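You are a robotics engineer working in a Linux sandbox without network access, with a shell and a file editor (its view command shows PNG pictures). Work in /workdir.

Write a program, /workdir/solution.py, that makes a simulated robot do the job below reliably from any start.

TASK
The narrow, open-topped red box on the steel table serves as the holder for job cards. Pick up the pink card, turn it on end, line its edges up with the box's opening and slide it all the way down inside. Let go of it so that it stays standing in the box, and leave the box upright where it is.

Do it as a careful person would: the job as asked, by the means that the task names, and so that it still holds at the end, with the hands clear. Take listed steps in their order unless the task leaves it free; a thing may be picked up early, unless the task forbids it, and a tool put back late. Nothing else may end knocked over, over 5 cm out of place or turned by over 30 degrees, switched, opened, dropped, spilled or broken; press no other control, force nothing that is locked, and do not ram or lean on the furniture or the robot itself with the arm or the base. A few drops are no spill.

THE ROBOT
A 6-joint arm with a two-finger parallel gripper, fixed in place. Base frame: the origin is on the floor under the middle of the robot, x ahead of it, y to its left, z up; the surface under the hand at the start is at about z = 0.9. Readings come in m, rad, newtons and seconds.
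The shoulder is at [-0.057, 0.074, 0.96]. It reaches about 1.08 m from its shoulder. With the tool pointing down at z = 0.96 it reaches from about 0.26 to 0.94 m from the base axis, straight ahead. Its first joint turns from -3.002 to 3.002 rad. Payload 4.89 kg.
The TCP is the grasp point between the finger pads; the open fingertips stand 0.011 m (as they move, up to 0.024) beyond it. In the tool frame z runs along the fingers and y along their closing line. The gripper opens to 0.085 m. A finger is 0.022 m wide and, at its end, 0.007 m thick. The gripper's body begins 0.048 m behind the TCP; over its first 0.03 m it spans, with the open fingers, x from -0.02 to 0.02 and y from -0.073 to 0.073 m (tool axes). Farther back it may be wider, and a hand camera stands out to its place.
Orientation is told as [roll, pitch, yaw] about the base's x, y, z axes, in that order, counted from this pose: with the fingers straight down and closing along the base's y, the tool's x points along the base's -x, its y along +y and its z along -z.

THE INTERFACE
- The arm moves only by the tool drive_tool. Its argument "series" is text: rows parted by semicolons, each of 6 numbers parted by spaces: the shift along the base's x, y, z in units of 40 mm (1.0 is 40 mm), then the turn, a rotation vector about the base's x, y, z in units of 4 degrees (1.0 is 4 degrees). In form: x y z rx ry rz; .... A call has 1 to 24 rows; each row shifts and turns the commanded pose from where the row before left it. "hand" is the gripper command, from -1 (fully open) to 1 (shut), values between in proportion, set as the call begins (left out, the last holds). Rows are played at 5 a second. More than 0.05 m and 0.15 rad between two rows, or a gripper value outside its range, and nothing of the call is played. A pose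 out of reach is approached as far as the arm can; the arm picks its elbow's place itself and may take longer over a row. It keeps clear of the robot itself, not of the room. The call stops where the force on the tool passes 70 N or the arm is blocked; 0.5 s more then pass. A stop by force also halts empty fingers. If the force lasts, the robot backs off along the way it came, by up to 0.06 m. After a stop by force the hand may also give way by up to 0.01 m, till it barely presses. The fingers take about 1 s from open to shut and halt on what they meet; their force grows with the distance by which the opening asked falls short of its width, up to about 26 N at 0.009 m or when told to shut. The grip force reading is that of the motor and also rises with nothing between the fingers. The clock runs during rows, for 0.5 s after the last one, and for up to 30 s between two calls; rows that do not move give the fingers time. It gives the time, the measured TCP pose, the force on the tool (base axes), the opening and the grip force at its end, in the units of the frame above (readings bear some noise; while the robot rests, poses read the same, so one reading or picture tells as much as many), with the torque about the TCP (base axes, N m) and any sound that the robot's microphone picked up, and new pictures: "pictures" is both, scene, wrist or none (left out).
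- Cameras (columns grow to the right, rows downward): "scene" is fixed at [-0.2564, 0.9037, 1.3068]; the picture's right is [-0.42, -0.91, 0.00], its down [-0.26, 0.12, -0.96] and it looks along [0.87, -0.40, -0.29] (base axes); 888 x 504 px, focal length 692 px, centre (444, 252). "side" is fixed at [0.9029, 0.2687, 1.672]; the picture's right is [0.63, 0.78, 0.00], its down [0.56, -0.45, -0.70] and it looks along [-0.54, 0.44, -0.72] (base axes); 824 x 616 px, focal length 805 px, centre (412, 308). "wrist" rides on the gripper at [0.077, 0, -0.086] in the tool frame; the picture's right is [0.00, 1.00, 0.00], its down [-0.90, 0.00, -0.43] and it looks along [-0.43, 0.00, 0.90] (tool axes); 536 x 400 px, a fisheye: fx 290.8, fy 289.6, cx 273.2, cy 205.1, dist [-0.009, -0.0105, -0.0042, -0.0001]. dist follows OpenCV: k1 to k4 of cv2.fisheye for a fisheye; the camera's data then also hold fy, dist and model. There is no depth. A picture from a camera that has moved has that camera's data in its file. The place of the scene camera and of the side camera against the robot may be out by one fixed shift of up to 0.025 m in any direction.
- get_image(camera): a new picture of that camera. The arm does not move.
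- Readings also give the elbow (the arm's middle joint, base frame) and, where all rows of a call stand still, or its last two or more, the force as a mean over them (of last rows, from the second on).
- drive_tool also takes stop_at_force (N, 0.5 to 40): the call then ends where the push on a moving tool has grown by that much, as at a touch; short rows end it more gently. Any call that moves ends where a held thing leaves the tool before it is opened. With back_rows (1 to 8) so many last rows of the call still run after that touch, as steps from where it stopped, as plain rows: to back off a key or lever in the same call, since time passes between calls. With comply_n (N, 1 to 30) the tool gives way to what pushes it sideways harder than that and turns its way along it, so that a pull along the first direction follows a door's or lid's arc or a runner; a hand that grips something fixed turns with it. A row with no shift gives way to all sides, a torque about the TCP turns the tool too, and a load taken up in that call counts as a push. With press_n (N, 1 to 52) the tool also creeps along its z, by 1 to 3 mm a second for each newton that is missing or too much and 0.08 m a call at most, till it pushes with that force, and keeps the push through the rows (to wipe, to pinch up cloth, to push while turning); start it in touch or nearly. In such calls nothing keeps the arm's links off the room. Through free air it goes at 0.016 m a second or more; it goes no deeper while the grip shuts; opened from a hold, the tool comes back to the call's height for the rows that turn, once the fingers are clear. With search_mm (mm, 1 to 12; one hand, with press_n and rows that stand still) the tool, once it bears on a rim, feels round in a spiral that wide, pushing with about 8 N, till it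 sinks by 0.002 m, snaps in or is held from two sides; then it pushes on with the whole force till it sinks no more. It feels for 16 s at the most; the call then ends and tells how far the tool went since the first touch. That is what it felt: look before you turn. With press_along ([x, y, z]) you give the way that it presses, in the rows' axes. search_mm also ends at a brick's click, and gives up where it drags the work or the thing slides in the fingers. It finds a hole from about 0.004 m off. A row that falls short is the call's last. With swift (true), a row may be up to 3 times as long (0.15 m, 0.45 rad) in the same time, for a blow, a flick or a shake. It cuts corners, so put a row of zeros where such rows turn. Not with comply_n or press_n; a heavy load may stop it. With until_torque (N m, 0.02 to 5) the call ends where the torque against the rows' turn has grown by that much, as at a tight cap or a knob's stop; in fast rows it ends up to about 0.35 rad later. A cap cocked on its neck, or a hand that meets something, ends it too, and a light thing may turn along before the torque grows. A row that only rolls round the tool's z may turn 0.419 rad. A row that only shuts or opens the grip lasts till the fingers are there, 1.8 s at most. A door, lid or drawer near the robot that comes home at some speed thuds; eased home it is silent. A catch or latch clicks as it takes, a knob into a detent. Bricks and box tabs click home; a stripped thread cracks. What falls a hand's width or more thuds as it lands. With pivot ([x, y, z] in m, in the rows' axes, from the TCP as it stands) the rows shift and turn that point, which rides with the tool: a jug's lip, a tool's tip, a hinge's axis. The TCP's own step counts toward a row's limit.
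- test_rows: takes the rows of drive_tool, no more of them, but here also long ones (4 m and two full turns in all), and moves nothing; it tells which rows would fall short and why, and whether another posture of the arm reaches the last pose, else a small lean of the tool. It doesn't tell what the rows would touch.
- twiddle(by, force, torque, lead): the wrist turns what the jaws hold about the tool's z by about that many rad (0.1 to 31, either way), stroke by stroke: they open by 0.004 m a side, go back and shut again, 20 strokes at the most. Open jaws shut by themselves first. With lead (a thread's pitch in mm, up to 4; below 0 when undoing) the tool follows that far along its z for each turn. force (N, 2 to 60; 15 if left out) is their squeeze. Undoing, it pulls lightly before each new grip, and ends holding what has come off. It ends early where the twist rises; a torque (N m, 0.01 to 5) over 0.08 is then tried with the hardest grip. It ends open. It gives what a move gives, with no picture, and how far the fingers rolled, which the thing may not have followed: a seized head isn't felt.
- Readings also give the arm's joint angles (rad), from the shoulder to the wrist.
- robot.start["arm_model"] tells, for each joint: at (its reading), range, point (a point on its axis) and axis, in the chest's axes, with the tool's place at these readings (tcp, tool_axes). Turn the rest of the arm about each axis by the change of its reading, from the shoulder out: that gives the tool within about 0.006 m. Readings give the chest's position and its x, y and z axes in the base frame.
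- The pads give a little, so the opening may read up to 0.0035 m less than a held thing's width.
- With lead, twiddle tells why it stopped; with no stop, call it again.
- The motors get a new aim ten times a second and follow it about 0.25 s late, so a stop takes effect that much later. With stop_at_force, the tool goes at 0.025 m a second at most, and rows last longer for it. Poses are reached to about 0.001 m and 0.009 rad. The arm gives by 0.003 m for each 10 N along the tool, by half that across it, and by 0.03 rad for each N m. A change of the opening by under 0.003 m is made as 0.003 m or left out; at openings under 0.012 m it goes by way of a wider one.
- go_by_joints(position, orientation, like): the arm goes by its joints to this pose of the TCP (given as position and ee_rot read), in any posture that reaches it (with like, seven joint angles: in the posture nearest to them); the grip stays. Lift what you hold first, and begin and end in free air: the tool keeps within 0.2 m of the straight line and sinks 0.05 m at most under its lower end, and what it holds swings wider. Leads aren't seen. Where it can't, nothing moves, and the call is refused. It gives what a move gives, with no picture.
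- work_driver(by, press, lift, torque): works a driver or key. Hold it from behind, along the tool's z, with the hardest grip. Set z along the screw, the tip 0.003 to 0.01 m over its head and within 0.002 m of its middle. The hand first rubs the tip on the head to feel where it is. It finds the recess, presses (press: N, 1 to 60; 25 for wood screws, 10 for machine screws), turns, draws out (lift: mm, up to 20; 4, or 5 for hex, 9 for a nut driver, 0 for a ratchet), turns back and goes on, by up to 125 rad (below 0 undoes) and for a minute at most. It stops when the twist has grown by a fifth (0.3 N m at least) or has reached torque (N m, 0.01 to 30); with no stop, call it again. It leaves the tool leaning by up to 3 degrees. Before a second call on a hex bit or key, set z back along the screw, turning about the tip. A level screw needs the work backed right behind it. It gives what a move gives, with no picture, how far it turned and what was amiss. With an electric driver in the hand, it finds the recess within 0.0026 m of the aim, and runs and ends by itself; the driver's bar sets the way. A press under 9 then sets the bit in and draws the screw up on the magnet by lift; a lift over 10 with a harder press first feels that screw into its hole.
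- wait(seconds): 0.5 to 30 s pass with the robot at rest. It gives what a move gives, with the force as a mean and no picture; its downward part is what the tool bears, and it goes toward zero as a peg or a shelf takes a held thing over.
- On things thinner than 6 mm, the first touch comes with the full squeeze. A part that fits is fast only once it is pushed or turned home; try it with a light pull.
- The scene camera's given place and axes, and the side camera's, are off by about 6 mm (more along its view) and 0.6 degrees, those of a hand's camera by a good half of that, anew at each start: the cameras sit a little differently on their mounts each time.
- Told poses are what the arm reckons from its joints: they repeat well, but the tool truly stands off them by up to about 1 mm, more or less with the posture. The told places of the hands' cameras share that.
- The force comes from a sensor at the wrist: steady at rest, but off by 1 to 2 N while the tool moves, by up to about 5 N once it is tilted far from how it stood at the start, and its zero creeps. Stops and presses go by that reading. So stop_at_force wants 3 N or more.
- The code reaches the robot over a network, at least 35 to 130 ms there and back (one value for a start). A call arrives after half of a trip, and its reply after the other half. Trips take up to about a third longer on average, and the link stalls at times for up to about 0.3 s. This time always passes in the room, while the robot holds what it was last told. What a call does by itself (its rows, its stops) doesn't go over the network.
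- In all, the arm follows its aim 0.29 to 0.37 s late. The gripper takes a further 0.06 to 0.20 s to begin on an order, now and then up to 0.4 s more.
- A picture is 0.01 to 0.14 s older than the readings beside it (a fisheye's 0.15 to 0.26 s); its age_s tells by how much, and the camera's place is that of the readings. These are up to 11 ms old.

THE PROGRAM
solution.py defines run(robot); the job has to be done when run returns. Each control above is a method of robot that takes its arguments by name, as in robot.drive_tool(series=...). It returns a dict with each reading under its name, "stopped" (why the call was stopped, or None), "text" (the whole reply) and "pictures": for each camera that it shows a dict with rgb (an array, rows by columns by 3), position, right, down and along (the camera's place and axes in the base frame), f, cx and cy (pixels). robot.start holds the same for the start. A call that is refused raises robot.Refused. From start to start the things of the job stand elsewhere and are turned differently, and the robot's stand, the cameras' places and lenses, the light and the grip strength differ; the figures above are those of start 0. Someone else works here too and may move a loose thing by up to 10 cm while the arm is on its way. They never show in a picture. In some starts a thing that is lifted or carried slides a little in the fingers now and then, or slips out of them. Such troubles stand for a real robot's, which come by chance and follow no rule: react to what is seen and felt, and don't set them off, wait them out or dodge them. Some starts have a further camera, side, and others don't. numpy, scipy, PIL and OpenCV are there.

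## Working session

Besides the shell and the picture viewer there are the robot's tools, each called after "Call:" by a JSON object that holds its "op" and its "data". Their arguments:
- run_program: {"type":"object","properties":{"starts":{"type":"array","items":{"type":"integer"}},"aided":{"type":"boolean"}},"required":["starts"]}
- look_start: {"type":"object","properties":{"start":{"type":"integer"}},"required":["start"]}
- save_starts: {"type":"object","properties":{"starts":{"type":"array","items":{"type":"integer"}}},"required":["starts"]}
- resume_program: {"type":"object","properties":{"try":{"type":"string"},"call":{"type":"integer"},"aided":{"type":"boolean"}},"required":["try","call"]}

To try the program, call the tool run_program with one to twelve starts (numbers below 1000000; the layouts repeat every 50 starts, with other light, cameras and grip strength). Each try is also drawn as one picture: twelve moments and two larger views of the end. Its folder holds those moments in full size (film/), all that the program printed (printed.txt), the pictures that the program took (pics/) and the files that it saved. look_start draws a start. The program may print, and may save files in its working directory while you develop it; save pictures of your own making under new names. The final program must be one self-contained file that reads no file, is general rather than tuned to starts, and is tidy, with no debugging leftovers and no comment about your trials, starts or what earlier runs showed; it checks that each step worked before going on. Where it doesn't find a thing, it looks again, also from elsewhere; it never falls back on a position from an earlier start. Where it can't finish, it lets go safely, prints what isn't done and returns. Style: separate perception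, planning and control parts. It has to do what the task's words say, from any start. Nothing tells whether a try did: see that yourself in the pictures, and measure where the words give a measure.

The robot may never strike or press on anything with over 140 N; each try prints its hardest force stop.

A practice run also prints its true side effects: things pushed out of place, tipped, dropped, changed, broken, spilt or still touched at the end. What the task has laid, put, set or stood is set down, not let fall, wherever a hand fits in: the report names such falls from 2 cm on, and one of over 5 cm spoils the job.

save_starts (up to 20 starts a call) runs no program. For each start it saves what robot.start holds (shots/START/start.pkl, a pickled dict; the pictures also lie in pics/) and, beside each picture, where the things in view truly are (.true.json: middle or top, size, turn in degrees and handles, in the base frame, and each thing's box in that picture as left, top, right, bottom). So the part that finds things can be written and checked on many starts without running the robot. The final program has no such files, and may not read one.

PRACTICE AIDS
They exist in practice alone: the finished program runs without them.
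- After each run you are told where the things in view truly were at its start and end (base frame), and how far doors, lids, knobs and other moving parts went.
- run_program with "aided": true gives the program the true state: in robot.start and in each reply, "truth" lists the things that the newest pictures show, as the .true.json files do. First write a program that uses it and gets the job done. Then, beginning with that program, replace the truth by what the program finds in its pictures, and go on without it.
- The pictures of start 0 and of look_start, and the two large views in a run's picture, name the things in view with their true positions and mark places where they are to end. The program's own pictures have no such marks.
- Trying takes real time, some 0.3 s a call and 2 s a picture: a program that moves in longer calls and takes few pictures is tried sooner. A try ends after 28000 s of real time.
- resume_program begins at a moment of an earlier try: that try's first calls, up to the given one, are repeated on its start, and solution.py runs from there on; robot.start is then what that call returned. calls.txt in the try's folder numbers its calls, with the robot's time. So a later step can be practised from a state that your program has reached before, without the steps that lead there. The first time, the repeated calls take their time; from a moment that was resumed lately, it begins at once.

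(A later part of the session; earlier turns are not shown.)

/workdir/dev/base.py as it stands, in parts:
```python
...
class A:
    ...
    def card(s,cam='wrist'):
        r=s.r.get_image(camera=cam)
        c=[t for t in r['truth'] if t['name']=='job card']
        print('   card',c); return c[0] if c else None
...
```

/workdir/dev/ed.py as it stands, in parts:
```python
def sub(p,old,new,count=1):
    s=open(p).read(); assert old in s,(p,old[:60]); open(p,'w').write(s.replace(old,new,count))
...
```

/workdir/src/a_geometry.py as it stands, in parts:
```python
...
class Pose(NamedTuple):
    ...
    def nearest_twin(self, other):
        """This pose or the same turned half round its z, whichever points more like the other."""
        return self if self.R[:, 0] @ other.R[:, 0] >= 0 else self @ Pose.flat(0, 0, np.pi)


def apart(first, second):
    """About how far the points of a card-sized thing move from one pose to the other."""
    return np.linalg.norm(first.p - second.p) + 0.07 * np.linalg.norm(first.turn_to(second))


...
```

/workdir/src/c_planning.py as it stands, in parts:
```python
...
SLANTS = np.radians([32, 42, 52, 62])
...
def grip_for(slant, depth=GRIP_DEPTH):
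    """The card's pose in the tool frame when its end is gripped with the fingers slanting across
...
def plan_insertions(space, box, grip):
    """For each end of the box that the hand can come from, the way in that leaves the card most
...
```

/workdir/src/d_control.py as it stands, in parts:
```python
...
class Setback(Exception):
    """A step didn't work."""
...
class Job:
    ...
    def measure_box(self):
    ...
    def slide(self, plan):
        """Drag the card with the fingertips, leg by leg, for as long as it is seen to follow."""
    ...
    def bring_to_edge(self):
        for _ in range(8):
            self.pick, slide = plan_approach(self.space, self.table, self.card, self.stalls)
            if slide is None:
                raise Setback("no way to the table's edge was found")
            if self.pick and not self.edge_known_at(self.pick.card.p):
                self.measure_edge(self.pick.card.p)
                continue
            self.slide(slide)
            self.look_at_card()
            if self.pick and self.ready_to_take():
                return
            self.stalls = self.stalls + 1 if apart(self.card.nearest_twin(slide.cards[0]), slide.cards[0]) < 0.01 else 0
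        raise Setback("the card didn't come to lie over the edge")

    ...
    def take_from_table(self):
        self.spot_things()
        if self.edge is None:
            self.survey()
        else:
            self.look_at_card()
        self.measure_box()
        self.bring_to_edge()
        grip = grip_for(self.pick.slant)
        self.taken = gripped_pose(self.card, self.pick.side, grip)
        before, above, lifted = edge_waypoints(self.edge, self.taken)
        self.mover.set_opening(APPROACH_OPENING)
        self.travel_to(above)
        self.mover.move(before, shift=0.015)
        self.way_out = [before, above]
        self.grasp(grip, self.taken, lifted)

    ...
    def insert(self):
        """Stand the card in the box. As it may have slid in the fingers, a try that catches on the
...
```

```bash
cd /workdir && cat dev/ed.py && cat build.sh && python - <<'E'
import sys
sys.path.insert(0,'dev')
from ed import *
sub(D, """            self.stalls = self.stalls + 1 if apart(self.card.nearest_twin(slide.cards[0]), slide.cards[0]) < 0.01 else 0
""", """            before = slide.cards[0]
            self.stalls = self.stalls + 1 if apart(self.card.nearest_twin(before), before) < 0.01 else 0
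""")
sub(D, """        self.measure_box()
        self.bring_to_edge()
""", """        self.measure_box()
        if not any(plan_insertions(self.space, self.box, grip_for(slant)) for slant in SLANTS):
            raise Setback("the box is out of reach")
        self.bring_to_edge()
""")
E
./build.sh dev && sed -n 215,265p src/c_planning.py
```

```text
def sub(p,old,new,count=1):
    s=open(p).read(); assert old in s,(p,old[:60]); open(p,'w').write(s.replace(old,new,count))
def between(p,a,b,new):
    s=open(p).read(); i=s.index(a); j=s.index(b,i) if b else len(s); open(p,'w').write(s[:i]+new+s[j:])
A,B,B2,C,D=['/workdir/src/'+f for f in ('a_geometry.py','b_perception.py','b2_perception.py','c_planning.py','d_control.py')]
H='/workdir/dev/hooks.py'
#!/bin/bash
cd /workdir
python3 - "$1" <<'P'
import sys
parts=[open('src/'+f).read().strip('\n') for f in ('a_geometry.py','b_perception.py','b2_perception.py','c_planning.py','d_control.py')]
s='\n\n\n'.join(parts)+'\n'
open('dev/lib.py','w').write(s)
open('solution.py','w').write(s+(open('dev/hooks.py').read() if sys.argv[1]!='final' else ''))
P
python3 -c "import ast;ast.parse(open('/workdir/solution.py').read())"
    tension = 2.2 * np.outer(orders, JOINT_WEIGHTS).ravel() / np.sqrt(length)

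    def rooms(joints):
        return np.column_stack([*space.rooms(joints), 0.1 * space.arm.leeway(joints)])

    ends = np.array([start, goal])
    least = rooms(ends) - 0.006

    def lack(joints):
        near_ends = least + 0.05 * joint_distance(joints[:, None], ends)[..., None]
        return np.minimum(near_ends.min(1), [TRAVEL_MARGIN, 0.0, 0.0]) - rooms(joints)

    def faults(joints, stiffness):
        return np.column_stack([stiffness * np.maximum(lack(joints) + 0.004, 0),
                                0.15 * exposure(space, joints)])

    def residuals(bends, stiffness):
        return np.append(faults(straight + waves @ bends.reshape(-1, 6), stiffness), tension * bends)

    def slopes(bends, stiffness):
        probes = straight + waves @ bends.reshape(-1, 6) + 1e-3 * np.eye(7, 6, -1)[:, None]
        values = faults(probes.reshape(-1, 6), stiffness).reshape(7, len(share), -1)
        rows = np.einsum("jnf,nk->nfkj", (values[1:] - values[0]) / 1e-3, waves)
        return np.vstack([rows.reshape(-1, len(bends)), np.diag(tension)])

    if space.grip is None and lack(straight).max() <= 0:
        return straight
    unfold = np.pi / 2 - ends[:, 4].mean()
    for bow in ([0, -0.3, 0, 0, 0.5 * unfold, 0], np.zeros(6), [0, -0.6, 0.2, 0, unfold, 0]):
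        bends = np.append(bow, np.zeros(len(tension) - 6))
        for stiffness in (40, 300):
            bends = optimize.least_squares(residuals, bends, slopes, args=(stiffness,), ftol=1e-3,
                                           max_nfev=25).x
        path = straight + waves @ bends.reshape(-1, 6)
        if lack(subdivide(path)).max() <= 0:
            return path
    return None


def plan_look(space, mount, start, lines, target, distance, facing=None, lift=0.0):
    """Joint angles that aim the wrist camera at the target along one of the sight lines, the first
    preferred, and lie close to the start. The target shows an angle 'lift' above the picture's
    middle; the picture's top may be asked to face a direction."""
    options, to_tool = [], mount.inverse()
    rolls = [turn(UP, roll) @ turn([1, 0, 0], np.pi - lift) for roll in np.arange(24) * np.pi / 12]
    for rank, line in enumerate(lines):
        lean = Rotation.align_vectors([line], [-UP])[0].as_matrix()
        for axes in lean @ rolls:
            joints = space.arm.solve(Pose(target - distance * line, axes) @ to_tool)
            if joints is not None:
                askew = 0.0 if facing is None else 1.0 + axes[:, 1] @ facing
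```

Call:
{"op": "run_program", "data": {"starts": [128,51,101,169,110,124,153,157,162,173], "aided": true}}

```text
start 128: the program ran to its end; ended at 156 s after 96 calls; force stops 0; side effects: none; picture: runs/032_start128/film.png
truly, at the start (base frame, m): job card middle [0.522, -0.076, 0.901], turned -26.0 degrees; tea box top [0.843, 0.175, 0.903], turned 15.0 degrees
truly, at the end (base frame, m): job card middle [0.835, 0.199, 0.966], turned -75.0 degrees; tea box top [0.843, 0.175, 0.903], turned 15.0 degrees; tea box middle [0.843, 0.175, 0.939], turned 15.0 degrees
truly, parts that move: fixture test button slides from 0 (shut) to 5 (open) mm: -0 at the start, -0 to -0 on the way, -0 at the end; fixture power switch turns from 0 (shut) to 90 (open) degrees: 0 at the start, 0 to 0 on the way, 0 at the end
Done: the card stands in the box.
END tilt 84 [0.903, 1.029]

start 51: the program ran to its end; ended at 566 s after 358 calls; force stops 0; side effects: none; picture: runs/032_start51/film.png
truly, at the start (base frame, m): job card middle [0.299, 0.314, 0.901], turned -72.0 degrees; tea box top [0.53, 0.412, 0.903], turned 86.0 degrees; tea box middle [0.53, 0.412, 0.939], turned 86.0 degrees; type plate middle [0.6, 0.237, 0.902], turned 0.0 degrees
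truly, at the end (base frame, m): job card middle [0.507, 0.407, 0.966], turned 176.0 degrees; tea box top [0.531, 0.407, 0.903], turned 86.0 degrees; tea box middle [0.531, 0.407, 0.939], turned 86.0 degrees; type plate middle [0.6, 0.237, 0.902], turned 0.0 degrees
Setback: a move was stopped (stopped in row 4: the held thing left the tool; the commanded pose is now the measured one).
Setback: a move was stopped (stopped in row 15: the held thing left the tool; the commanded pose is now the measured one).
Setback: a move was stopped (stopped in row 13: the held thing left the tool; the commanded pose is now the measured one).
Setback: a move was stopped (stopped in row 14: the held thing left the tool; the commanded pose is now the measured one).
Done: the card stands in the box.
END tilt 99 [0.903, 1.029]

start 101: the program ran to its end; ended at 254 s after 169 calls; force stops 0; side effects: none; picture: runs/032_start101/film.png
truly, at the start (base frame, m): job card middle [0.299, 0.314, 0.901], turned -72.0 degrees; tea box top [0.53, 0.412, 0.903], turned 86.0 degrees; tea box middle [0.53, 0.412, 0.939], turned 86.0 degrees
truly, at the end (base frame, m): job card middle [0.505, 0.413, 0.966], turned -4.0 degrees; tea box top [0.53, 0.412, 0.903], turned 86.0 degrees; tea box middle [0.53, 0.412, 0.939], turned 86.0 degrees; type plate middle [0.6, 0.237, 0.902], turned 0.0 degrees
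Setback: a move was stopped (stopped in row 16: the held thing left the tool; the commanded pose is now the measured one).
Done: the card stands in the box.
END tilt 82 [0.903, 1.029]

start 169: the program ran to its end; ended at 171 s after 117 calls; force stops 0; side effects: none; picture: runs/032_start169/film.png
truly, at the start (base frame, m): job card middle [0.514, 0.458, 0.901], turned -172.0 degrees; vernier caliper middle [0.603, 0.11, 0.92], turned 29.0 degrees; caliper slide middle [0.501, 0.063, 0.923], slid to 0.0 (shut 0.0, open 0.14); steel setting plate middle [0.517, 0.129, 0.909], turned -4.0 degrees
truly, at the end (base frame, m): job card middle [0.409, 0.885, 0.966], turned -128.0 degrees; tea box top [0.42, 0.907, 0.903], turned 142.0 degrees; tea box middle [0.42, 0.907, 0.939], turned 142.0 degrees; type plate middle [0.6, 0.532, 0.902], turned 0.0 degrees
truly, parts that move: caliper slide slides from 0 (shut) to 140 (open) mm: 0 at the start, 0 to 0 on the way, 0 at the end
Done: the card stands in the box.
END tilt 99 [0.903, 1.029]

start 110: the program ran to its end; ended at 224 s after 145 calls; force stops 0; side effects: none; picture: runs/032_start110/film.png
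truly, at the start (base frame, m): job card middle [0.598, -0.216, 0.901], turned 118.0 degrees; tea box top [0.786, 0.29, 0.903], turned 119.0 degrees; tea box middle [0.786, 0.29, 0.939], turned 119.0 degrees
truly, at the end (base frame, m): job card middle [0.765, 0.278, 0.966], turned -151.0 degrees; tea box top [0.786, 0.29, 0.903], turned 119.0 degrees; tea box middle [0.786, 0.29, 0.939], turned 119.0 degrees; type plate middle [0.849, -0.17, 0.902], turned 0.0 degrees
truly, parts that move: caliper slide slides from 0 (shut) to 140 (open) mm: 0 at the start, 0 to 0 on the way, 0 at the end; fixture test button slides from 0 (shut) to 5 (open) mm: -0 at the start, -0 to -0 on the way, -0 at the end; fixture power switch turns from 0 (shut) to 90 (open) degrees: 0 at the start, 0 to 0 on the way, 0 at the end
Setback: the fingers didn't close on the card.
Done: the card stands in the box.
END tilt 99 [0.903, 1.029]

start 124: the program ran to its end; ended at 206 s after 130 calls; force stops 0; side effects: none; picture: runs/032_start124/film.png
truly, at the start (base frame, m): job card middle [0.433, -0.293, 0.901], turned -66.0 degrees; tea box top [0.843, 0.158, 0.903], turned -160.0 degrees; type plate middle [0.75, -0.208, 0.902], turned 0.0 degrees; steel setting plate middle [0.667, -0.611, 0.909], turned -4.0 degrees
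truly, at the end (base frame, m): job card middle [0.836, 0.182, 0.966], turned -70.0 degrees; tea box top [0.843, 0.158, 0.903], turned -160.0 degrees; tea box middle [0.843, 0.158, 0.939], turned -160.0 degrees; fixture test button middle [1.145, 0.05, 1.02], slid to -0.0 (shut 0.0, open 0.005)
truly, parts that move: caliper slide slides from 0 (shut) to 140 (open) mm: 0 at the start, 0 to 0 on the way, 0 at the end; fixture power switch turns from 0 (shut) to 90 (open) degrees: 0 at the start, 0 to 0 on the way, 0 at the end; fixture test button slides from 0 (shut) to 5 (open) mm: -0 at the start, -0 to -0 on the way, -0 at the end
Done: the card stands in the box.
END tilt 83 [0.903, 1.029]

start 153: the program ran to its end; ended at 144 s after 92 calls; force stops 0; side effects: none; picture: runs/032_start153/film.png
truly, at the start (base frame, m): job card middle [0.283, 0.598, 0.901], turned 121.0 degrees; tea box top [0.71, 0.724, 0.903], turned -141.0 degrees; steel setting plate middle [0.517, 0.127, 0.909], turned -4.0 degrees; caliper slide middle [0.501, 0.061, 0.923], slid to 0.0 (shut 0.0, open 0.14); vernier caliper middle [0.603, 0.108, 0.92], turned 29.0 degrees
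truly, at the end (base frame, m): job card middle [0.734, 0.712, 0.966], turned -51.0 degrees; tea box top [0.71, 0.724, 0.903], turned -141.0 degrees; tea box middle [0.71, 0.724, 0.939], turned -141.0 degrees; type plate middle [0.6, 0.529, 0.902], turned 0.0 degrees
truly, parts that move: caliper slide slides from 0 (shut) to 140 (open) mm: 0 at the start, 0 to 0 on the way, 0 at the end; arbor press lever turns from 0 (shut) to 85 (open) degrees: -0 at the start, -0 to -0 on the way, -0 at the end; fixture power switch turns from 0 (shut) to 90 (open) degrees: 0 at the start, 0 to 0 on the way, 0 at the end; fixture test button slides from 0 (shut) to 5 (open) mm: -0 at the start, -0 to -0 on the way, -0 at the end; front toggle clamp turns from 0 (shut) to 80 (open) degrees: -0 at the start, -0 to -0 on the way, -0 at the end
Done: the card stands in the box.
END tilt 83 [0.903, 1.029]

start 157: the program ran to its end; ended at 425 s after 271 calls; force stops 0; side effects: none; picture: runs/032_start157/film.png
truly, at the start (base frame, m): job card middle [0.593, 0.369, 0.901], turned 21.0 degrees; tea box top [0.745, 0.527, 0.903], turned -20.0 degrees; steel setting plate middle [0.517, -0.131, 0.909], turned -4.0 degrees; vernier caliper middle [0.603, -0.15, 0.92], turned 29.0 degrees; caliper slide middle [0.501, -0.197, 0.923], slid to 0.0 (shut 0.0, open 0.14); type plate middle [0.6, 0.272, 0.902], turned 0.0 degrees
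truly, at the end (base frame, m): job card middle [0.734, 0.505, 0.966], turned -110.0 degrees; tea box top [0.745, 0.527, 0.903], turned -20.0 degrees; tea box middle [0.745, 0.527, 0.939], turned -20.0 degrees; type plate middle [0.6, 0.272, 0.902], turned 0.0 degrees; fixture power switch middle [0.995, 0.65, 1.024], turned to 0.0 degrees (shut 0.0, open 90.0)
truly, parts that move: caliper slide slides from 0 (shut) to 140 (open) mm: 0 at the start, 0 to 0 on the way, 0 at the end; arbor press lever turns from 0 (shut) to 85 (open) degrees: -0 at the start, -0 to -0 on the way, -0 at the end; fixture power switch turns from 0 (shut) to 90 (open) degrees: 0 at the start, 0 to 0 on the way, 0 at the end; arbor press ram slides from 0 (shut) to 42 (open) mm: -0 at the start, -0 to -0 on the way, -0 at the end; fixture test button slides from 0 (shut) to 5 (open) mm: -0 at the start, -0 to -0 on the way, -0 at the end; front toggle clamp turns from 0 (shut) to 80 (open) degrees: -0 at the start, -0 to -0 on the way, -0 at the end
Setback: a move was stopped (stopped in row 13: the held thing left the tool; the commanded pose is now the measured one).
Setback: the card leans on the box with no end free to take.
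Setback: a move was stopped (stopped in row 17: the held thing left the tool; the commanded pose is now the measured one).
Done: the card stands in the box.
END tilt 99 [0.903, 1.029]

start 162: the program ran to its end; ended at 149 s after 99 calls; force stops 0; side effects: none; picture: runs/032_start162/film.png
truly, at the start (base frame, m): job card middle [0.422, 0.256, 0.901], turned -12.0 degrees; tea box top [0.569, 0.711, 0.903], turned 51.0 degrees; steel setting plate middle [0.596, 0.027, 0.909], turned -4.0 degrees; vernier caliper middle [0.682, 0.008, 0.92], turned 29.0 degrees; caliper slide middle [0.58, -0.039, 0.923], slid to 0.0 (shut 0.0, open 0.14); type plate middle [0.679, 0.43, 0.902], turned 0.0 degrees
truly, at the end (base frame, m): job card middle [0.549, 0.726, 0.966], turned -39.0 degrees; tea box top [0.569, 0.711, 0.903], turned 51.0 degrees; tea box middle [0.569, 0.711, 0.939], turned 51.0 degrees; type plate middle [0.679, 0.43, 0.902], turned 0.0 degrees
truly, parts that move: caliper slide slides from 0 (shut) to 140 (open) mm: 0 at the start, 0 to 0 on the way, 0 at the end; fixture power switch turns from 0 (shut) to 90 (open) degrees: 0 at the start, 0 to 0 on the way, 0 at the end
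Done: the card stands in the box.
END tilt 96 [0.903, 1.029]

start 173: the program ran to its end; ended at 216 s after 141 calls; force stops 0; side effects: none; picture: runs/032_start173/film.png
truly, at the start (base frame, m): job card middle [0.632, 0.033, 0.901], turned -95.0 degrees; tea box top [0.847, 0.059, 0.903], turned -87.0 degrees
truly, at the end (base frame, m): job card middle [0.823, 0.061, 0.965], turned 3.0 degrees; tea box top [0.847, 0.059, 0.903], turned -87.0 degrees; tea box middle [0.847, 0.059, 0.939], turned -87.0 degrees; type plate middle [0.791, -0.057, 0.902], turned -45.0 degrees
truly, parts that move: caliper slide slides from 0 (shut) to 140 (open) mm: 0 at the start, 0 to 0 on the way, 0 at the end; fixture power switch turns from 0 (shut) to 90 (open) degrees: 0 at the start, 0 to 0 on the way, 0 at the end
Setback: the fingers didn't close on the card.
Done: the card stands in the box.
END tilt 80 [0.903, 1.028]
```

```bash
cd /workdir && for s in 51 157; do echo == $s; cut -c1-200 runs/032_start$s/dev.txt | head -150; done
```

```text
== 51
      TRUE job card [0.299 0.314 0.901] yaw -72.0 tilt 0 [0.9, 0.902] 
      TRUE tea box [0.53  0.412 0.903] yaw 86.0 tilt None None 
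> attempt
>> take_from_table
>>> spot_things
    #2 picture wrist
    #3 picture side
    #4 picture scene
<<< spot_things cpu 2.3 | card err -2.0 -1.3 mm -0.4 deg | box err 10.6 -4.2 mm -0.1 deg | edge -  | werr [0. 0.]
>>> survey
    #6 t9.5 rows24  [0.2385, 0.3573, 1.0697] F [0.0, -0.3, -0.4] w 0.0851 0.0  
    #7 t10.4 rows1  [0.2386, 0.3573, 1.0697] F [0.0, -0.2, -0.3] w 0.0851 0.1  
    #9 picture wrist
    #11 t13.3 rows4  [0.1706, 0.3916, 1.0699] F [-0.5, 0.1, -0.8] w 0.0851 0.0  
    #13 picture wrist
    #15 t20.6 rows24  [0.4048, 0.2848, 1.0696] F [0.7, -0.8, 0.2] w 0.0851 0.0  
    #16 t21.5 rows1  [0.4047, 0.2848, 1.0693] F [0.6, -1.2, 0.6] w 0.0851 0.0  
    #18 picture wrist
    #20 picture wrist
    #22 t25.6 rows4  [0.3348, 0.3405, 1.0693] F [1.0, -1.2, 0.0] w 0.0851 0.1  
    #24 picture wrist
<<< survey cpu 1.5 | card err 0.5 -0.3 mm -0.5 deg | box err 10.6 -4.2 mm -0.1 deg | edge 0.2800 5.00 depth 0.0457 | werr [1.6098 2.161 ]
>>> measure_box
    #26 t30.3 rows11  [0.4315, 0.4087, 1.1533] F [-0.3, 0.4, -1.9] w 0.0851 0.1  
    #28 picture wrist
<<< measure_box cpu 0.6 | card err 0.5 -0.3 mm -0.5 deg | box err 0.8 -0.6 mm 0.2 deg | edge 0.2800 5.00 depth 0.0457 | werr [1.6098 2.161 ]
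>>> bring_to_edge
    plan_approach pick c2.43 y0.52 yaw1 sl42 s1 slide cost 3.98 hold 180 (0.299 0.314 107) (0.302 0.454 54) (0.302 0.454 54) (0.295 0.524 1) (0.252 0.520 1)
>>>> measure_edge
    #30 t37.3 rows9  [0.3382, 0.5387, 1.0717] F [0.9, -0.7, 0.0] w 0.0851 0.0  
    #32 picture wrist
    #34 t40.0 rows4  [0.288, 0.4836, 1.0715] F [0.8, -0.6, 0.3] w 0.0851 0.0  
    #36 picture wrist
<<<< measure_edge cpu 0.5 | card err 0.5 -0.3 mm -0.5 deg | box err 0.8 -0.6 mm 0.2 deg | edge 0.2575 2.48 depth 0.0553 | werr [1.6098 2.161 ]
    plan_approach pick c2.28 y0.52 yaw-2 sl42 s1 slide cost 4.55 hold 180 (0.299 0.314 107) (0.401 0.388 107) (0.401 0.388 107) (0.395 0.528 -2) (0.251 0.522 -2)
>>>> slide
    #37 t46.4 rows6 {'hand': -0.32} [0.288, 0.4838, 1.0715] F [1.2, -1.0, 0.0] w 0.0563 0.2  
    #39 t50.4 rows16  [0.2933, 0.3331, 0.9819] F [0.0, 0.2, 0.0] w 0.0563 0.0  
>>>>> card_stayed
    #41 picture wrist
<<<<< card_stayed cpu 0.0 | card err 0.2 0.8 mm -0.4 deg | box err 0.8 -0.6 mm 0.2 deg | edge 0.2575 2.48 depth 0.0550 | werr [1.6098 2.161 ]
    #42 t53.0 rows3  [0.2931, 0.3339, 0.9518] F [0.2, -0.3, -0.2] w 0.0563 0.0  
    #43 t56.0 rows13 {'stop_at_force': 4.0} [0.2932, 0.3337, 0.922] F [-0.2, 0.2, 1.2] w 0.0563 0.1 stopped in row 12: the force on the tool changed by as much as was asked; the commanded pose now lie
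    #44 t57.9 rows6 {'press_n': 11.0} [0.2936, 0.334, 0.9215] F [-1.3, -0.8, 10.4] w 0.0577 2.9  
>>>>> card_stayed
    #46 picture wrist
<<<<< card_stayed cpu 0.0 | card err 0.7 1.5 mm -0.5 deg | box err 0.8 -0.6 mm 0.2 deg | edge 0.2575 2.48 depth 0.0555 | werr [1.6098 2.161 ]
>>>>> drag
    #47 t63.2 rows17 {'press_n': 11.0} [0.3937, 0.406, 0.921] F [-3.3, -1.8, 11.9] w 0.058 3.6  
      TRUE job card [0.398 0.386 0.901] yaw -72.0 tilt 0 [0.9, 0.902] 
<<<<< drag cpu 0.0 | card err 1.7 1.4 mm -0.4 deg | box err 0.8 -0.6 mm 0.2 deg | edge 0.2575 2.48 depth 0.1586 | werr [1.6098 2.161 ]
>>>>> card_stayed
      TRUE job card [0.399 0.386 0.901] yaw -72.0 tilt 0 [0.9, 0.902] 
    #49 picture wrist
<<<<< card_stayed cpu 0.0 | card err -0.1 1.6 mm -0.2 deg | box err 0.8 -0.6 mm 0.2 deg | edge 0.2575 2.48 depth 0.1577 | werr [1.6098 2.161 ]
>>>>> drag
    #50 t69.9 rows24 {'press_n': 11.0} [0.4118, 0.4836, 0.9213] F [-0.3, -2.4, 11.2] w 0.0577 2.7  
      TRUE job card [0.397 0.469 0.901] yaw -138.0 tilt 0 [0.9, 0.902] 
    #51 t74.1 rows17 {'press_n': 11.0} [0.4157, 0.526, 0.9215] F [1.7, -2.9, 11.3] w 0.058 3.8  
      TRUE job card [0.395 0.526 0.901] yaw 179.0 tilt 0 [0.9, 0.902] 
<<<<< drag cpu 0.0 | card err 1.9 1.0 mm -0.0 deg | box err 0.8 -0.6 mm 0.2 deg | edge 0.2575 2.48 depth 0.1618 | werr [1.6098 2.161 ]
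>>>>> card_stayed
    #53 picture wrist
<<<<< card_stayed cpu 0.0 | card err 1.5 -0.8 mm -0.2 deg | box err 0.8 -0.6 mm 0.2 deg | edge 0.2575 2.48 depth 0.1613 | werr [1.6098 2.161 ]
>>>>> drag
    #54 t80.2 rows21 {'press_n': 11.0} [0.2697, 0.5231, 0.9212] F [3.1, 0.4, 9.5] w 0.0577 1.8  
      TRUE job card [0.249 0.525 0.901] yaw 178.0 tilt 0 [0.9, 0.902] 
<<<<< drag cpu 0.0 | card err 1.3 -2.4 mm 0.1 deg | box err 0.8 -0.6 mm 0.2 deg | edge 0.2575 2.48 depth 0.0152 | werr [1.6098 2.161 ]
    #55 t81.5 rows6  [0.2682, 0.5221, 0.9278] F [0.0, -0.1, -0.1] w 0.0563 0.0 stopped in row 5: the held thing left the tool; the commanded pose is now the measured one 
      TRUE job card [0.248 0.523 0.901] yaw 178.0 tilt 0 [0.9, 0.903] 
    #56 t82.9 rows3  [0.2682, 0.5221, 0.978] F [0.0, -0.5, -0.1] w 0.0563 0.0  
<<<< slide cpu 0.2 | card err 2.3 -0.4 mm 0.1 deg | box err 0.8 -0.6 mm 0.2 deg | edge 0.2575 2.48 depth 0.0152 | werr [1.6098 2.161 ]
>>>> look_at_card
    #58 t84.6 rows4  [0.2796, 0.5259, 1.0723] F [0.7, -0.4, -0.2] w 0.0563 0.1  
    #60 picture wrist
<<<< look_at_card cpu 0.2 | card err 0.9 -0.8 mm 0.4 deg | box err 0.8 -0.6 mm 0.2 deg | edge 0.2575 2.48 depth 0.0137 | werr [1.6098 2.161 ]
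<<< bring_to_edge cpu 5.7 | card err 0.9 -0.8 mm 0.4 deg | box err 0.8 -0.6 mm 0.2 deg | edge 0.2575 2.48 depth 0.0137 | werr [1.6098 2.161 ]
    #61 t88.4 rows6 {'hand': 0.58} [0.2795, 0.5259, 1.072] F [0.8, -0.4, -0.3] w 0.0185 0.0  
    #63 t94.0 rows24  [0.1804, 0.5064, 0.9879] F [0.4, -1.7, -3.2] w 0.0185 0.0  
    #64 t96.8 rows10  [0.1479, 0.5544, 0.9722] F [-0.5, -1.5, -3.8] w 0.0185 0.0  
    #65 t98.8 rows6  [0.1478, 0.5547, 0.9026] F [0.0, -1.4, -3.6] w 0.0185 0.0  
>>> grasp
    #66 t103.3 rows19 {'stop_at_force': 4.0} [0.198, 0.5327, 0.9023] F [-0.7, -1.5, -3.6] w 0.0185 0.0  
    #67 t105.9 rows6 {'hand': 1.0} [0.198, 0.5327, 0.9022] F [-0.5, -1.5, -3.4] w 0.0025 22.4  
      TRUE job card [0.248 0.523 0.902] yaw 178.0 tilt 0 [0.9, 0.903] 
    #68 t107.6 rows5  [0.1981, 0.5314, 0.9779] F [-0.1, -0.8, -3.8] w 0.0025 21.4  
      TRUE job card [0.248 0.521 0.978] yaw 178.0 tilt 0 [0.976, 0.979] INHAND [-0.8 -0.7  0.2] ext 0.002
<<< grasp cpu 0.0 | card - | box err 0.8 -0.6 mm 0.2 deg | edge 0.2575 2.48  | werr [1.6098 2.161 ]
<< take_from_table cpu 10.3 | card - | box err 0.8 -0.6 mm 0.2 deg | edge 0.2575 2.48  | werr [1.6098 2.161 ]
>> insert
>>> line_up
    #70 t113.6 rows24  [0.3749, 0.5359, 0.9889] F [-0.3, -1.9, -2.3] w 0.0025 21.9  
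      TRUE job card [0.387 0.486 0.989] yaw 105.0 tilt 81 [0.941, 1.037] INHAND [-0.5 -1.4  0.1] ext 0.097
    #71 t119.1 rows24  [0.4341, 0.5195, 1.0165] F [0.6, -1.8, -1.9] w 0.0017 20.5  
      TRUE job card [0.452 0.46  0.973] yaw 50.0 tilt 141 [0.925, 1.02] INHAND [ -8.3 -54.5   4.9] ext 0.086
      TRUE tea box [0.531 0.412 0.903] yaw 85.0 tilt None None 
    #72 t124.1 rows21  [0.523, 0.4877, 1.1228] F [0.1, -1.3, -1.3] w 0.0017 20.8  
      TRUE job card [0.527 0.425 1.08 ] yaw 110.0 tilt 87 [1.011, 1.149] INHAND [ -8.1 -54.5   4.8] ext 0.127
      TRUE job card [0.526 0.426 1.08 ] yaw 109.0 tilt 87 [1.011, 1.149] INHAND [ -8.1 -53.6   3.9] ext 0.127
    #74 picture wrist
    #76 t128.6 rows11  [0.5232, 0.4197, 1.1234] F [-0.3, -1.4, -1.6] w 0.0008 20.1  
      TRUE job card [0.526 0.355 1.08 ] yaw 113.0 tilt 87 [1.012, 1.148] INHAND [ -7.3 -56.4   4.3] ext 0.127
<<< line_up cpu 0.7 | card - | box err -0.2 -0.6 mm 1.2 deg | edge 0.2575 2.48  | werr [1.6098 2.161 ]
>>> lower
    #77 t131.7 rows24 {'stop_at_force': 4.0} [0.5206, 0.4207, 1.0832] F [0.1, -1.3, -1.5] w 0.0008 20.3 stopped in row 13: the force on the tool changed by as much as was asked; the commanded pose now
      TRUE job card [0.523 0.352 1.046] yaw 106.0 tilt 86 [0.975, 1.117] INHAND [-13.1 -60.2   4.2] ext 0.127
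      TRUE tea box [0.531 0.407 0.903] yaw 86.0 tilt None None 
      TRUE job card [0.523 0.352 1.046] yaw 105.0 tilt 87 [0.975, 1.117] INHAND [-12.7 -60.1   3.5] ext 0.127
    #79 picture wrist
<<< lower cpu 0.0 | card - | box err -0.2 4.4 mm 0.2 deg | edge 0.2575 2.48  | werr [1.6098 2.161 ]
    #80 t134.6 rows5  [0.5232, 0.42, 1.1237] F [0.5, -1.6, -2.0] w 0.0008 19.7  
      TRUE job card [0.525 0.352 1.086] yaw 103.0 tilt 87 [1.015, 1.157] INHAND [-13.1 -59.8   3.8] ext 0.127
>>> line_up
    #82 t137.9 rows11  [0.5229, 0.4874, 1.123] F [-0.4, -1.4, -1.8] w 0.0008 20.6  
      TRUE job card [0.525 0.419 1.085] yaw 105.0 tilt 87 [1.014, 1.156] INHAND [-12.8 -60.2   3.9] ext 0.127
      TRUE job card [0.524 0.419 1.085] yaw 104.0 tilt 87 [1.014, 1.156] INHAND [-12.6 -60.4   3.3] ext 0.127
    #84 picture wrist
    #86 t140.8 rows10  [0.4713, 0.4835, 1.0675] F [0.4, -1.9, -1.2] w 0.0 21.1 stopped in row 4: the held thing left the tool; the commanded pose is now the measured one 
      TRUE job card [0.413 0.402 0.901] yaw -171.0 tilt 0 [0.9, 0.902] INHAND [125.3 -68.7 -28.6] ext 0.130
<<< line_up cpu 0.6 | card - | box err -0.2 4.4 mm 0.2 deg | edge 0.2575 2.48  | werr [1.6098 2.161 ]
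<< insert cpu 1.3 | card - | box err -0.2 4.4 mm 0.2 deg | edge 0.2575 2.48  | werr [1.6098 2.161 ]
< attempt cpu 11.6 | card - | box err -0.2 4.4 mm 0.2 deg | edge 0.2575 2.48  | werr [1.6098 2.161 ]
Setback: a move was stopped (stopped in row 4: the held thing left the tool; the commanded pose is now the measured one).
> put_back
< put_back cpu 0.0 | card - | box err -0.2 4.4 mm 0.2 deg | edge 0.2575 2.48  | werr [1.6098 2.161 ]
> clear_hand
>> let_go
    #87 t143.2 rows6 {'hand': 0.58} [0.4715, 0.4835, 1.0674] F [0.2, -1.9, -1.0] w 0.0179 0.1  
    #88 t144.9 rows5  [0.4712, 0.4831, 1.1074] F [-0.2, -1.7, -1.4] w 0.0179 0.1  
<< let_go cpu 0.0 | card - | box err -0.2 4.4 mm 0.2 deg | edge 0.2575 2.48  | werr [1.6098 2.161 ]
< clear_hand cpu 0.0 | card - | box err -0.2 4.4 mm 0.2 deg | edge 0.2575 2.48  | werr [1.6098 2.161 ]
> attempt
>>> inspect_box
    #90 t149.4 rows18  [0.4405, 0.5175, 1.1192] F [0.0, -0.8, -1.7] w 0.0179 0.1  
    #92 picture wrist
    #94 t153.1 rows8  [0.4149, 0.3775, 1.1327] F [-0.6, 0.6, -1.3] w 0.0179 0.0  
    #96 picture wrist
    #98 t157.9 rows14  [0.575, 0.3049, 1.1371] F [0.5, -0.2, 0.7] w 0.0179 0.0  
    #100 picture wrist
<<< inspect_box cpu 1.1 | card - | box err 0.8 0.8 mm -0.4 deg | edge 0.2575 2.48  | werr [1.6098 2.161 ]
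>> take_from_table
>>> spot_things
    #102 picture wrist
    #103 picture side
    #104 picture scene
<<< spot_things cpu 2.7 | card err 18.6 -7.2 mm 0.3 deg | box err 0.8 0.8 mm -0.4 deg | edge 0.2575 2.48 depth 0.1908 | werr [1.6098 2.161 ]
>>> look_at_card
    #106 t168.9 rows21  [0.5042, 0.3982, 1.0693] F [0.9, -1.0, 0.7] w 0.0179 0.0  
    #108 picture wrist
    #110 t171.7 rows4  [0.451, 0.3461, 1.0698] F [1.1, -1.2, 0.6] w 0.0179 0.1  
== 157
      TRUE job card [0.593 0.369 0.901] yaw 21.0 tilt 0 [0.9, 0.902] 
      TRUE tea box [0.745 0.527 0.903] yaw -20.0 tilt None None 
> attempt
>> take_from_table
>>> spot_things
    #2 picture wrist
    #3 picture side
    #4 picture scene
<<< spot_things cpu 1.7 | card err -1.5 -2.5 mm 0.2 deg | box err 45.5 -7.8 mm -3.1 deg | edge -  | werr [0. 0.]
>>> survey
    #6 t9.1 rows24  [0.5696, 0.3203, 1.0918] F [-0.1, -1.3, -1.1] w 0.0851 0.0  
    #7 t11.3 rows7  [0.5294, 0.3959, 1.0698] F [0.3, -1.8, -1.3] w 0.0851 0.1  
    #9 picture wrist
    #11 t14.5 rows4  [0.484, 0.3361, 1.0699] F [0.0, -0.3, -1.3] w 0.0851 0.1  
    #13 picture wrist
    #15 t22.2 rows24  [0.6296, 0.3483, 1.0744] F [-0.3, -0.3, 0.8] w 0.0851 0.0  
    #16 t24.4 rows7  [0.6535, 0.3417, 1.072] F [-0.8, 0.0, 1.0] w 0.0851 0.0  
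    #18 picture wrist
    #20 picture wrist
    #22 t29.0 rows4  [0.5828, 0.3967, 1.0721] F [0.3, -0.7, 1.2] w 0.0851 0.1  
    #24 picture wrist
    #26 t32.5 rows4  [0.5136, 0.3415, 1.0719] F [0.7, 0.2, 0.9] w 0.0851 0.0  
    #28 picture wrist
    #30 t36.0 rows4  [0.4433, 0.3964, 1.072] F [0.4, -1.1, 1.1] w 0.0851 0.1  
    #32 picture wrist
    #34 t39.5 rows4  [0.3738, 0.341, 1.0714] F [0.5, 0.8, 1.1] w 0.0851 0.1  
    #36 picture wrist
    #38 t42.9 rows4  [0.3037, 0.3962, 1.072] F [0.2, -0.1, 0.9] w 0.0851 0.0  
    #40 picture wrist
<<< survey cpu 3.1 | card err -0.2 0.0 mm 0.1 deg | box err 45.5 -7.8 mm -3.1 deg | edge 0.2550 1.00 depth 0.3441 | werr [2.1087 0.5772]
>>> measure_box
    #42 t48.3 rows13  [0.7355, 0.4253, 1.1531] F [0.2, -1.6, -2.6] w 0.0851 0.0  
    #44 picture wrist
<<< measure_box cpu 0.6 | card err -0.2 0.0 mm 0.1 deg | box err -0.3 2.3 mm 0.4 deg | edge 0.2550 1.00 depth 0.3441 | werr [2.1087 0.5772]
>>> bring_to_edge
    plan_approach pick c2.04 y0.42 yaw-3 sl42 s1 slide cost 3.72 hold 180 (0.593 0.369 21) (0.592 0.439 21) (0.307 0.434 -3) (0.308 0.424 -3) (0.264 0.423 -3)
>>>> measure_edge
    #46 t56.9 rows15  [0.3897, 0.4564, 1.0695] F [0.9, -0.3, 2.2] w 0.0851 0.2  
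    #48 picture wrist
    #50 t60.0 rows4  [0.3352, 0.4052, 1.069] F [0.7, 0.8, 2.4] w 0.0851 0.0  
    #52 picture wrist
<<<< measure_edge cpu 0.5 | card err -0.2 0.0 mm 0.1 deg | box err -0.3 2.3 mm 0.4 deg | edge 0.2584 2.77 depth 0.3515 | werr [2.1087 0.5772]
    plan_approach pick c2.14 y0.47 yaw-1 sl42 s1 slide cost 3.41 hold 180 (0.593 0.369 21) (0.586 0.509 10) (0.295 0.495 10) (0.296 0.475 -1) (0.252 0.473 -1)
>>>> slide
    #53 t67.2 rows6 {'hand': -0.32} [0.3353, 0.4052, 1.0689] F [0.7, 0.5, 2.4] w 0.0564 0.0  
    #55 t70.0 rows9  [0.6111, 0.3757, 0.9824] F [-0.6, -0.7, 0.0] w 0.0564 0.2  
>>>>> card_stayed
    #57 picture wrist
<<<<< card_stayed cpu 0.0 | card err -0.3 0.2 mm 0.0 deg | box err -0.3 2.3 mm 0.4 deg | edge 0.2584 2.77 depth 0.3514 | werr [2.1087 0.5772]
    #58 t72.7 rows3  [0.6118, 0.3765, 0.9517] F [-0.2, -0.8, 0.5] w 0.0564 0.1  
    #59 t75.9 rows13 {'stop_at_force': 4.0} [0.612, 0.3768, 0.9221] F [-0.4, -0.7, 1.9] w 0.0564 0.1 stopped in row 13: the force on the tool changed by as much as was asked; the commanded pose now li
    #60 t78.0 rows6 {'press_n': 11.0} [0.612, 0.3768, 0.9218] F [-2.3, -1.5, 10.7] w 0.0568 1.8  
>>>>> card_stayed
    #62 picture wrist
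<<<<< card_stayed cpu 0.0 | card err -0.1 0.5 mm 0.1 deg | box err -0.3 2.3 mm 0.4 deg | edge 0.2584 2.77 depth 0.3517 | werr [2.1087 0.5772]
>>>>> drag
    #63 t84.0 rows19 {'press_n': 11.0} [0.6068, 0.511, 0.9214] F [-1.4, -4.4, 11.2] w 0.0573 2.9  
      TRUE job card [0.587 0.503 0.901] yaw 10.0 tilt 0 [0.9, 0.902] 
<<<<< drag cpu 0.0 | card err -0.3 4.3 mm 0.2 deg | box err -0.3 2.3 mm 0.4 deg | edge 0.2584 2.77 depth 0.3521 | werr [2.1087 0.5772]
>>>>> card_stayed
      TRUE job card [0.587 0.504 0.901] yaw 10.0 tilt 0 [0.9, 0.902] 
    #65 picture wrist
<<<<< card_stayed cpu 0.0 | card err 0.5 -0.1 mm -0.0 deg | box err -0.3 2.3 mm 0.4 deg | edge 0.2584 2.77 depth 0.3528 | werr [2.1087 0.5772]
>>>>> drag
    #66 t89.0 rows24 {'press_n': 11.0} [0.5031, 0.5091, 0.9223] F [-1.4, -1.0, 1.6] w 0.0564 0.2 stopped in row 16: the held thing left the tool; the commanded pose is now the measured one 
      TRUE job card [0.482 0.504 0.901] yaw 10.0 tilt 0 [0.9, 0.903] 
<<<<< drag cpu 0.0 | card err 1.7 -2.1 mm -0.0 deg | box err -0.3 2.3 mm 0.4 deg | edge 0.2584 2.77 depth 0.2490 | werr [2.1087 0.5772]
    #67 t91.0 rows6  [0.5044, 0.509, 0.937] F [-0.3, -0.9, -0.5] w 0.0564 0.0  
      TRUE job card [0.483 0.504 0.901] yaw 10.0 tilt 0 [0.9, 0.902] 
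    #68 t92.4 rows3  [0.5042, 0.509, 0.9867] F [-0.3, -0.5, 0.0] w 0.0564 0.1  
<<<< slide cpu 0.1 | card err 0.7 -2.1 mm -0.0 deg | box err -0.3 2.3 mm 0.4 deg | edge 0.2584 2.77 depth 0.2490 | werr [2.1087 0.5772]
>>>> look_at_card
    #70 t94.2 rows4  [0.5122, 0.5053, 1.0724] F [0.1, -0.1, 0.6] w 0.0564 0.1  
    #72 picture wrist
    #74 t97.4 rows4  [0.4595, 0.4526, 1.0721] F [0.0, 0.3, 0.7] w 0.0564 0.0  
    #76 picture wrist
<<<< look_at_card cpu 0.5 | card err -0.2 0.1 mm -0.2 deg | box err -0.3 2.3 mm 0.4 deg | edge 0.2584 2.77 depth 0.2481 | werr [2.1087 0.5772]
    plan_approach pick c1.89 y0.49 yaw-1 sl42 s1 slide cost 0.82 hold 180 (0.483 0.504 10) (0.483 0.504 10) (0.295 0.495 -1) (0.295 0.495 -1) (0.251 0.493 -1)
>>>> slide
    #77 t103.8 rows6 {'hand': -0.32} [0.4596, 0.4527, 1.072] F [0.1, 0.4, 1.1] w 0.0564 0.1  
    #79 t105.6 rows4  [0.5027, 0.507, 0.982] F [-0.2, -0.3, 1.0] w 0.0564 0.0  
>>>>> card_stayed
    #81 picture wrist
<<<<< card_stayed cpu 0.0 | card err -0.5 0.2 mm -0.3 deg | box err -0.3 2.3 mm 0.4 deg | edge 0.2584 2.77 depth 0.2479 | werr [2.1087 0.5772]
    #82 t108.5 rows3  [0.5022, 0.5071, 0.9524] F [-0.8, -0.5, 1.1] w 0.0564 0.1  
    #83 t111.6 rows13 {'stop_at_force': 4.0} [0.5024, 0.5076, 0.9221] F [-0.1, -0.8, 1.6] w 0.0564 0.1 stopped in row 12: the force on the tool changed by as much as was asked; the commanded pose now 
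    #84 t113.7 rows6 {'press_n': 11.0} [0.5024, 0.5078, 0.9218] F [-1.6, -1.8, 10.8] w 0.0568 2.7  
>>>>> card_stayed
    #86 picture wrist
<<<<< card_stayed cpu 0.0 | card err -0.3 0.5 mm -0.2 deg | box err -0.3 2.3 mm 0.4 deg | edge 0.2584 2.77 depth 0.2481 | werr [2.1087 0.5772]
>>>>> drag
    #87 t120.6 rows24 {'press_n': 11.0} [0.3246, 0.4963, 0.9213] F [3.2, -0.9, 10.2] w 0.0573 2.1  
      TRUE job card [0.305 0.497 0.901] yaw -1.0 tilt 0 [0.9, 0.902] 
    #88 t121.8 rows2 {'press_n': 11.0} [0.3165, 0.4958, 0.9215] F [2.8, -0.1, 11.2] w 0.0573 2.2  
      TRUE job card [0.297 0.497 0.901] yaw -1.0 tilt 0 [0.9, 0.902] 
<<<<< drag cpu 0.0 | card err -0.3 -0.7 mm 0.1 deg | box err -0.3 2.3 mm 0.4 deg | edge 0.2584 2.77 depth 0.0619 | werr [2.1087 0.5772]
>>>>> card_stayed
    #90 picture wrist
<<<<< card_stayed cpu 0.0 | card err 0.3 0.1 mm 0.0 deg | box err -0.3 2.3 mm 0.4 deg | edge 0.2584 2.77 depth 0.0625 | werr [2.1087 0.5772]
>>>>> drag
    #91 t125.3 rows7 {'press_n': 11.0} [0.2696, 0.4915, 0.9215] F [3.1, 0.2, 10.5] w 0.0573 2.2  
      TRUE job card [0.251 0.492 0.901] yaw -1.0 tilt 0 [0.9, 0.902] 
<<<<< drag cpu 0.0 | card err -0.6 0.8 mm -0.1 deg | box err -0.3 2.3 mm 0.4 deg | edge 0.2584 2.77 depth 0.0155 | werr [2.1087 0.5772]
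    #92 t126.6 rows6  [0.2687, 0.4905, 0.9262] F [-0.2, -0.8, 0.2] w 0.0564 0.1 stopped in row 4: the held thing left the tool; the commanded pose is now the measured one 
      TRUE job card [0.249 0.492 0.901] yaw -1.0 tilt 0 [0.899, 0.903] 
    #93 t128.0 rows3  [0.2687, 0.4905, 0.9763] F [-0.5, -0.7, -0.2] w 0.0564 0.0  
<<<< slide cpu 0.1 | card err 1.4 0.8 mm -0.1 deg | box err -0.3 2.3 mm 0.4 deg | edge 0.2584 2.77 depth 0.0155 | werr [2.1087 0.5772]
>>>> look_at_card
    #95 t129.8 rows4  [0.2798, 0.4959, 1.0728] F [-0.3, -0.6, 0.8] w 0.0564 0.1  
    #97 picture wrist
<<<< look_at_card cpu 0.2 | card err 0.6 -0.2 mm -0.1 deg | box err -0.3 2.3 mm 0.4 deg | edge 0.2584 2.77 depth 0.0147 | werr [2.1087 0.5772]
<<< bring_to_edge cpu 9.7 | card err 0.6 -0.2 mm -0.1 deg | box err -0.3 2.3 mm 0.4 deg | edge 0.2584 2.77 depth 0.0147 | werr [2.1087 0.5772]
    #98 t134.0 rows6 {'hand': 0.58} [0.2797, 0.4958, 1.0726] F [-0.3, -0.3, 1.0] w 0.0184 0.1  
    #100 t139.8 rows24  [0.18, 0.4744, 0.9879] F [2.2, -0.3, 2.2] w 0.0184 0.0  
    #101 t142.6 rows10  [0.1481, 0.5234, 0.9712] F [3.3, -0.6, 0.7] w 0.0184 0.1  
    #102 t144.6 rows6  [0.1482, 0.5236, 0.9034] F [3.0, -0.1, 1.2] w 0.0184 0.0  
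>>> grasp
    #103 t149.2 rows19 {'stop_at_force': 4.0} [0.1987, 0.5009, 0.9033] F [2.9, -0.4, 0.6] w 0.0184 0.0  
    #104 t151.8 rows6 {'hand': 1.0} [0.1987, 0.5009, 0.9033] F [2.5, -0.5, 0.7] w 0.0023 32.7  
      TRUE job card [0.249 0.492 0.903] yaw -1.0 tilt 0 [0.902, 0.904] 
    #105 t153.7 rows5  [0.1984, 0.5009, 0.9771] F [2.7, -1.0, 0.2] w 0.0023 33.0  
      TRUE job card [0.25  0.492 0.977] yaw -1.0 tilt 0 [0.975, 0.979] INHAND [ 0.7 -0.   0.2] ext 0.003
<<< grasp cpu 0.0 | card - | box err -0.3 2.3 mm 0.4 deg | edge 0.2584 2.77  | werr [2.1087 0.5772]
<< take_from_table cpu 15.2 | card - | box err -0.3 2.3 mm 0.4 deg | edge 0.2584 2.77  | werr [2.1087 0.5772]
>> insert
>>> line_up
    #107 t159.9 rows24  [0.3942, 0.5006, 0.9957] F [0.4, -0.4, 1.8] w 0.0023 33.1  
      TRUE job card [0.409 0.452 0.985] yaw -73.0 tilt 90 [0.945, 1.026] INHAND [ 0.2 -0.5  0.3] ext 0.081
    #108 t163.0 rows24  [0.4583, 0.5541, 1.0381] F [-0.3, -0.8, 1.0] w 0.0 29.1 stopped in row 13: the held thing left the tool; the commanded pose is now the measured one 
      TRUE job card [0.462 0.543 0.901] yaw -107.0 tilt 180 [0.9, 0.902] INHAND [ 33.3 -87.8  51.5] ext 0.125
<<< line_up cpu 0.5 | card - | box err -0.3 2.3 mm 0.4 deg | edge 0.2584 2.77  | werr [2.1087 0.5772]
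<< insert cpu 0.5 | card - | box err -0.3 2.3 mm 0.4 deg | edge 0.2584 2.77  | werr [2.1087 0.5772]
< attempt cpu 15.7 | card - | box err -0.3 2.3 mm 0.4 deg | edge 0.2584 2.77  | werr [2.1087 0.5772]
Setback: a move was stopped (stopped in row 13: the held thing left the tool; the commanded pose is now the measured one).
> put_back
< put_back cpu 0.0 | card - | box err -0.3 2.3 mm 0.4 deg | edge 0.2584 2.77  | werr [2.1087 0.5772]
> clear_hand
>> let_go
    #109 t165.5 rows6 {'hand': 0.58} [0.4584, 0.5541, 1.038] F [-0.4, -0.8, 0.9] w 0.0179 0.1  
    #110 t167.3 rows5  [0.4582, 0.5541, 1.0781] F [0.0, 0.0, 0.4] w 0.0179 0.1  
<< let_go cpu 0.0 | card - | box err -0.3 2.3 mm 0.4 deg | edge 0.2584 2.77  | werr [2.1087 0.5772]
< clear_hand cpu 0.0 | card - | box err -0.3 2.3 mm 0.4 deg | edge 0.2584 2.77  | werr [2.1087 0.5772]
> attempt
>>> inspect_box
    #112 t170.2 rows9  [0.6947, 0.4715, 1.1562] F [-0.7, -0.9, -1.8] w 0.0179 0.1  
    #114 picture wrist
    #116 t174.6 rows10  [0.6316, 0.5442, 1.1369] F [0.0, -1.3, -1.6] w 0.0179 0.2  
    #118 picture wrist
    #120 t181.7 rows24  [0.7608, 0.3972, 1.1151] F [-0.2, -1.0, -1.1] w 0.0179 0.0  
    #121 t182.9 rows2  [0.7646, 0.392, 1.118] F [0.0, -0.6, -1.2] w 0.0179 0.0  
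```

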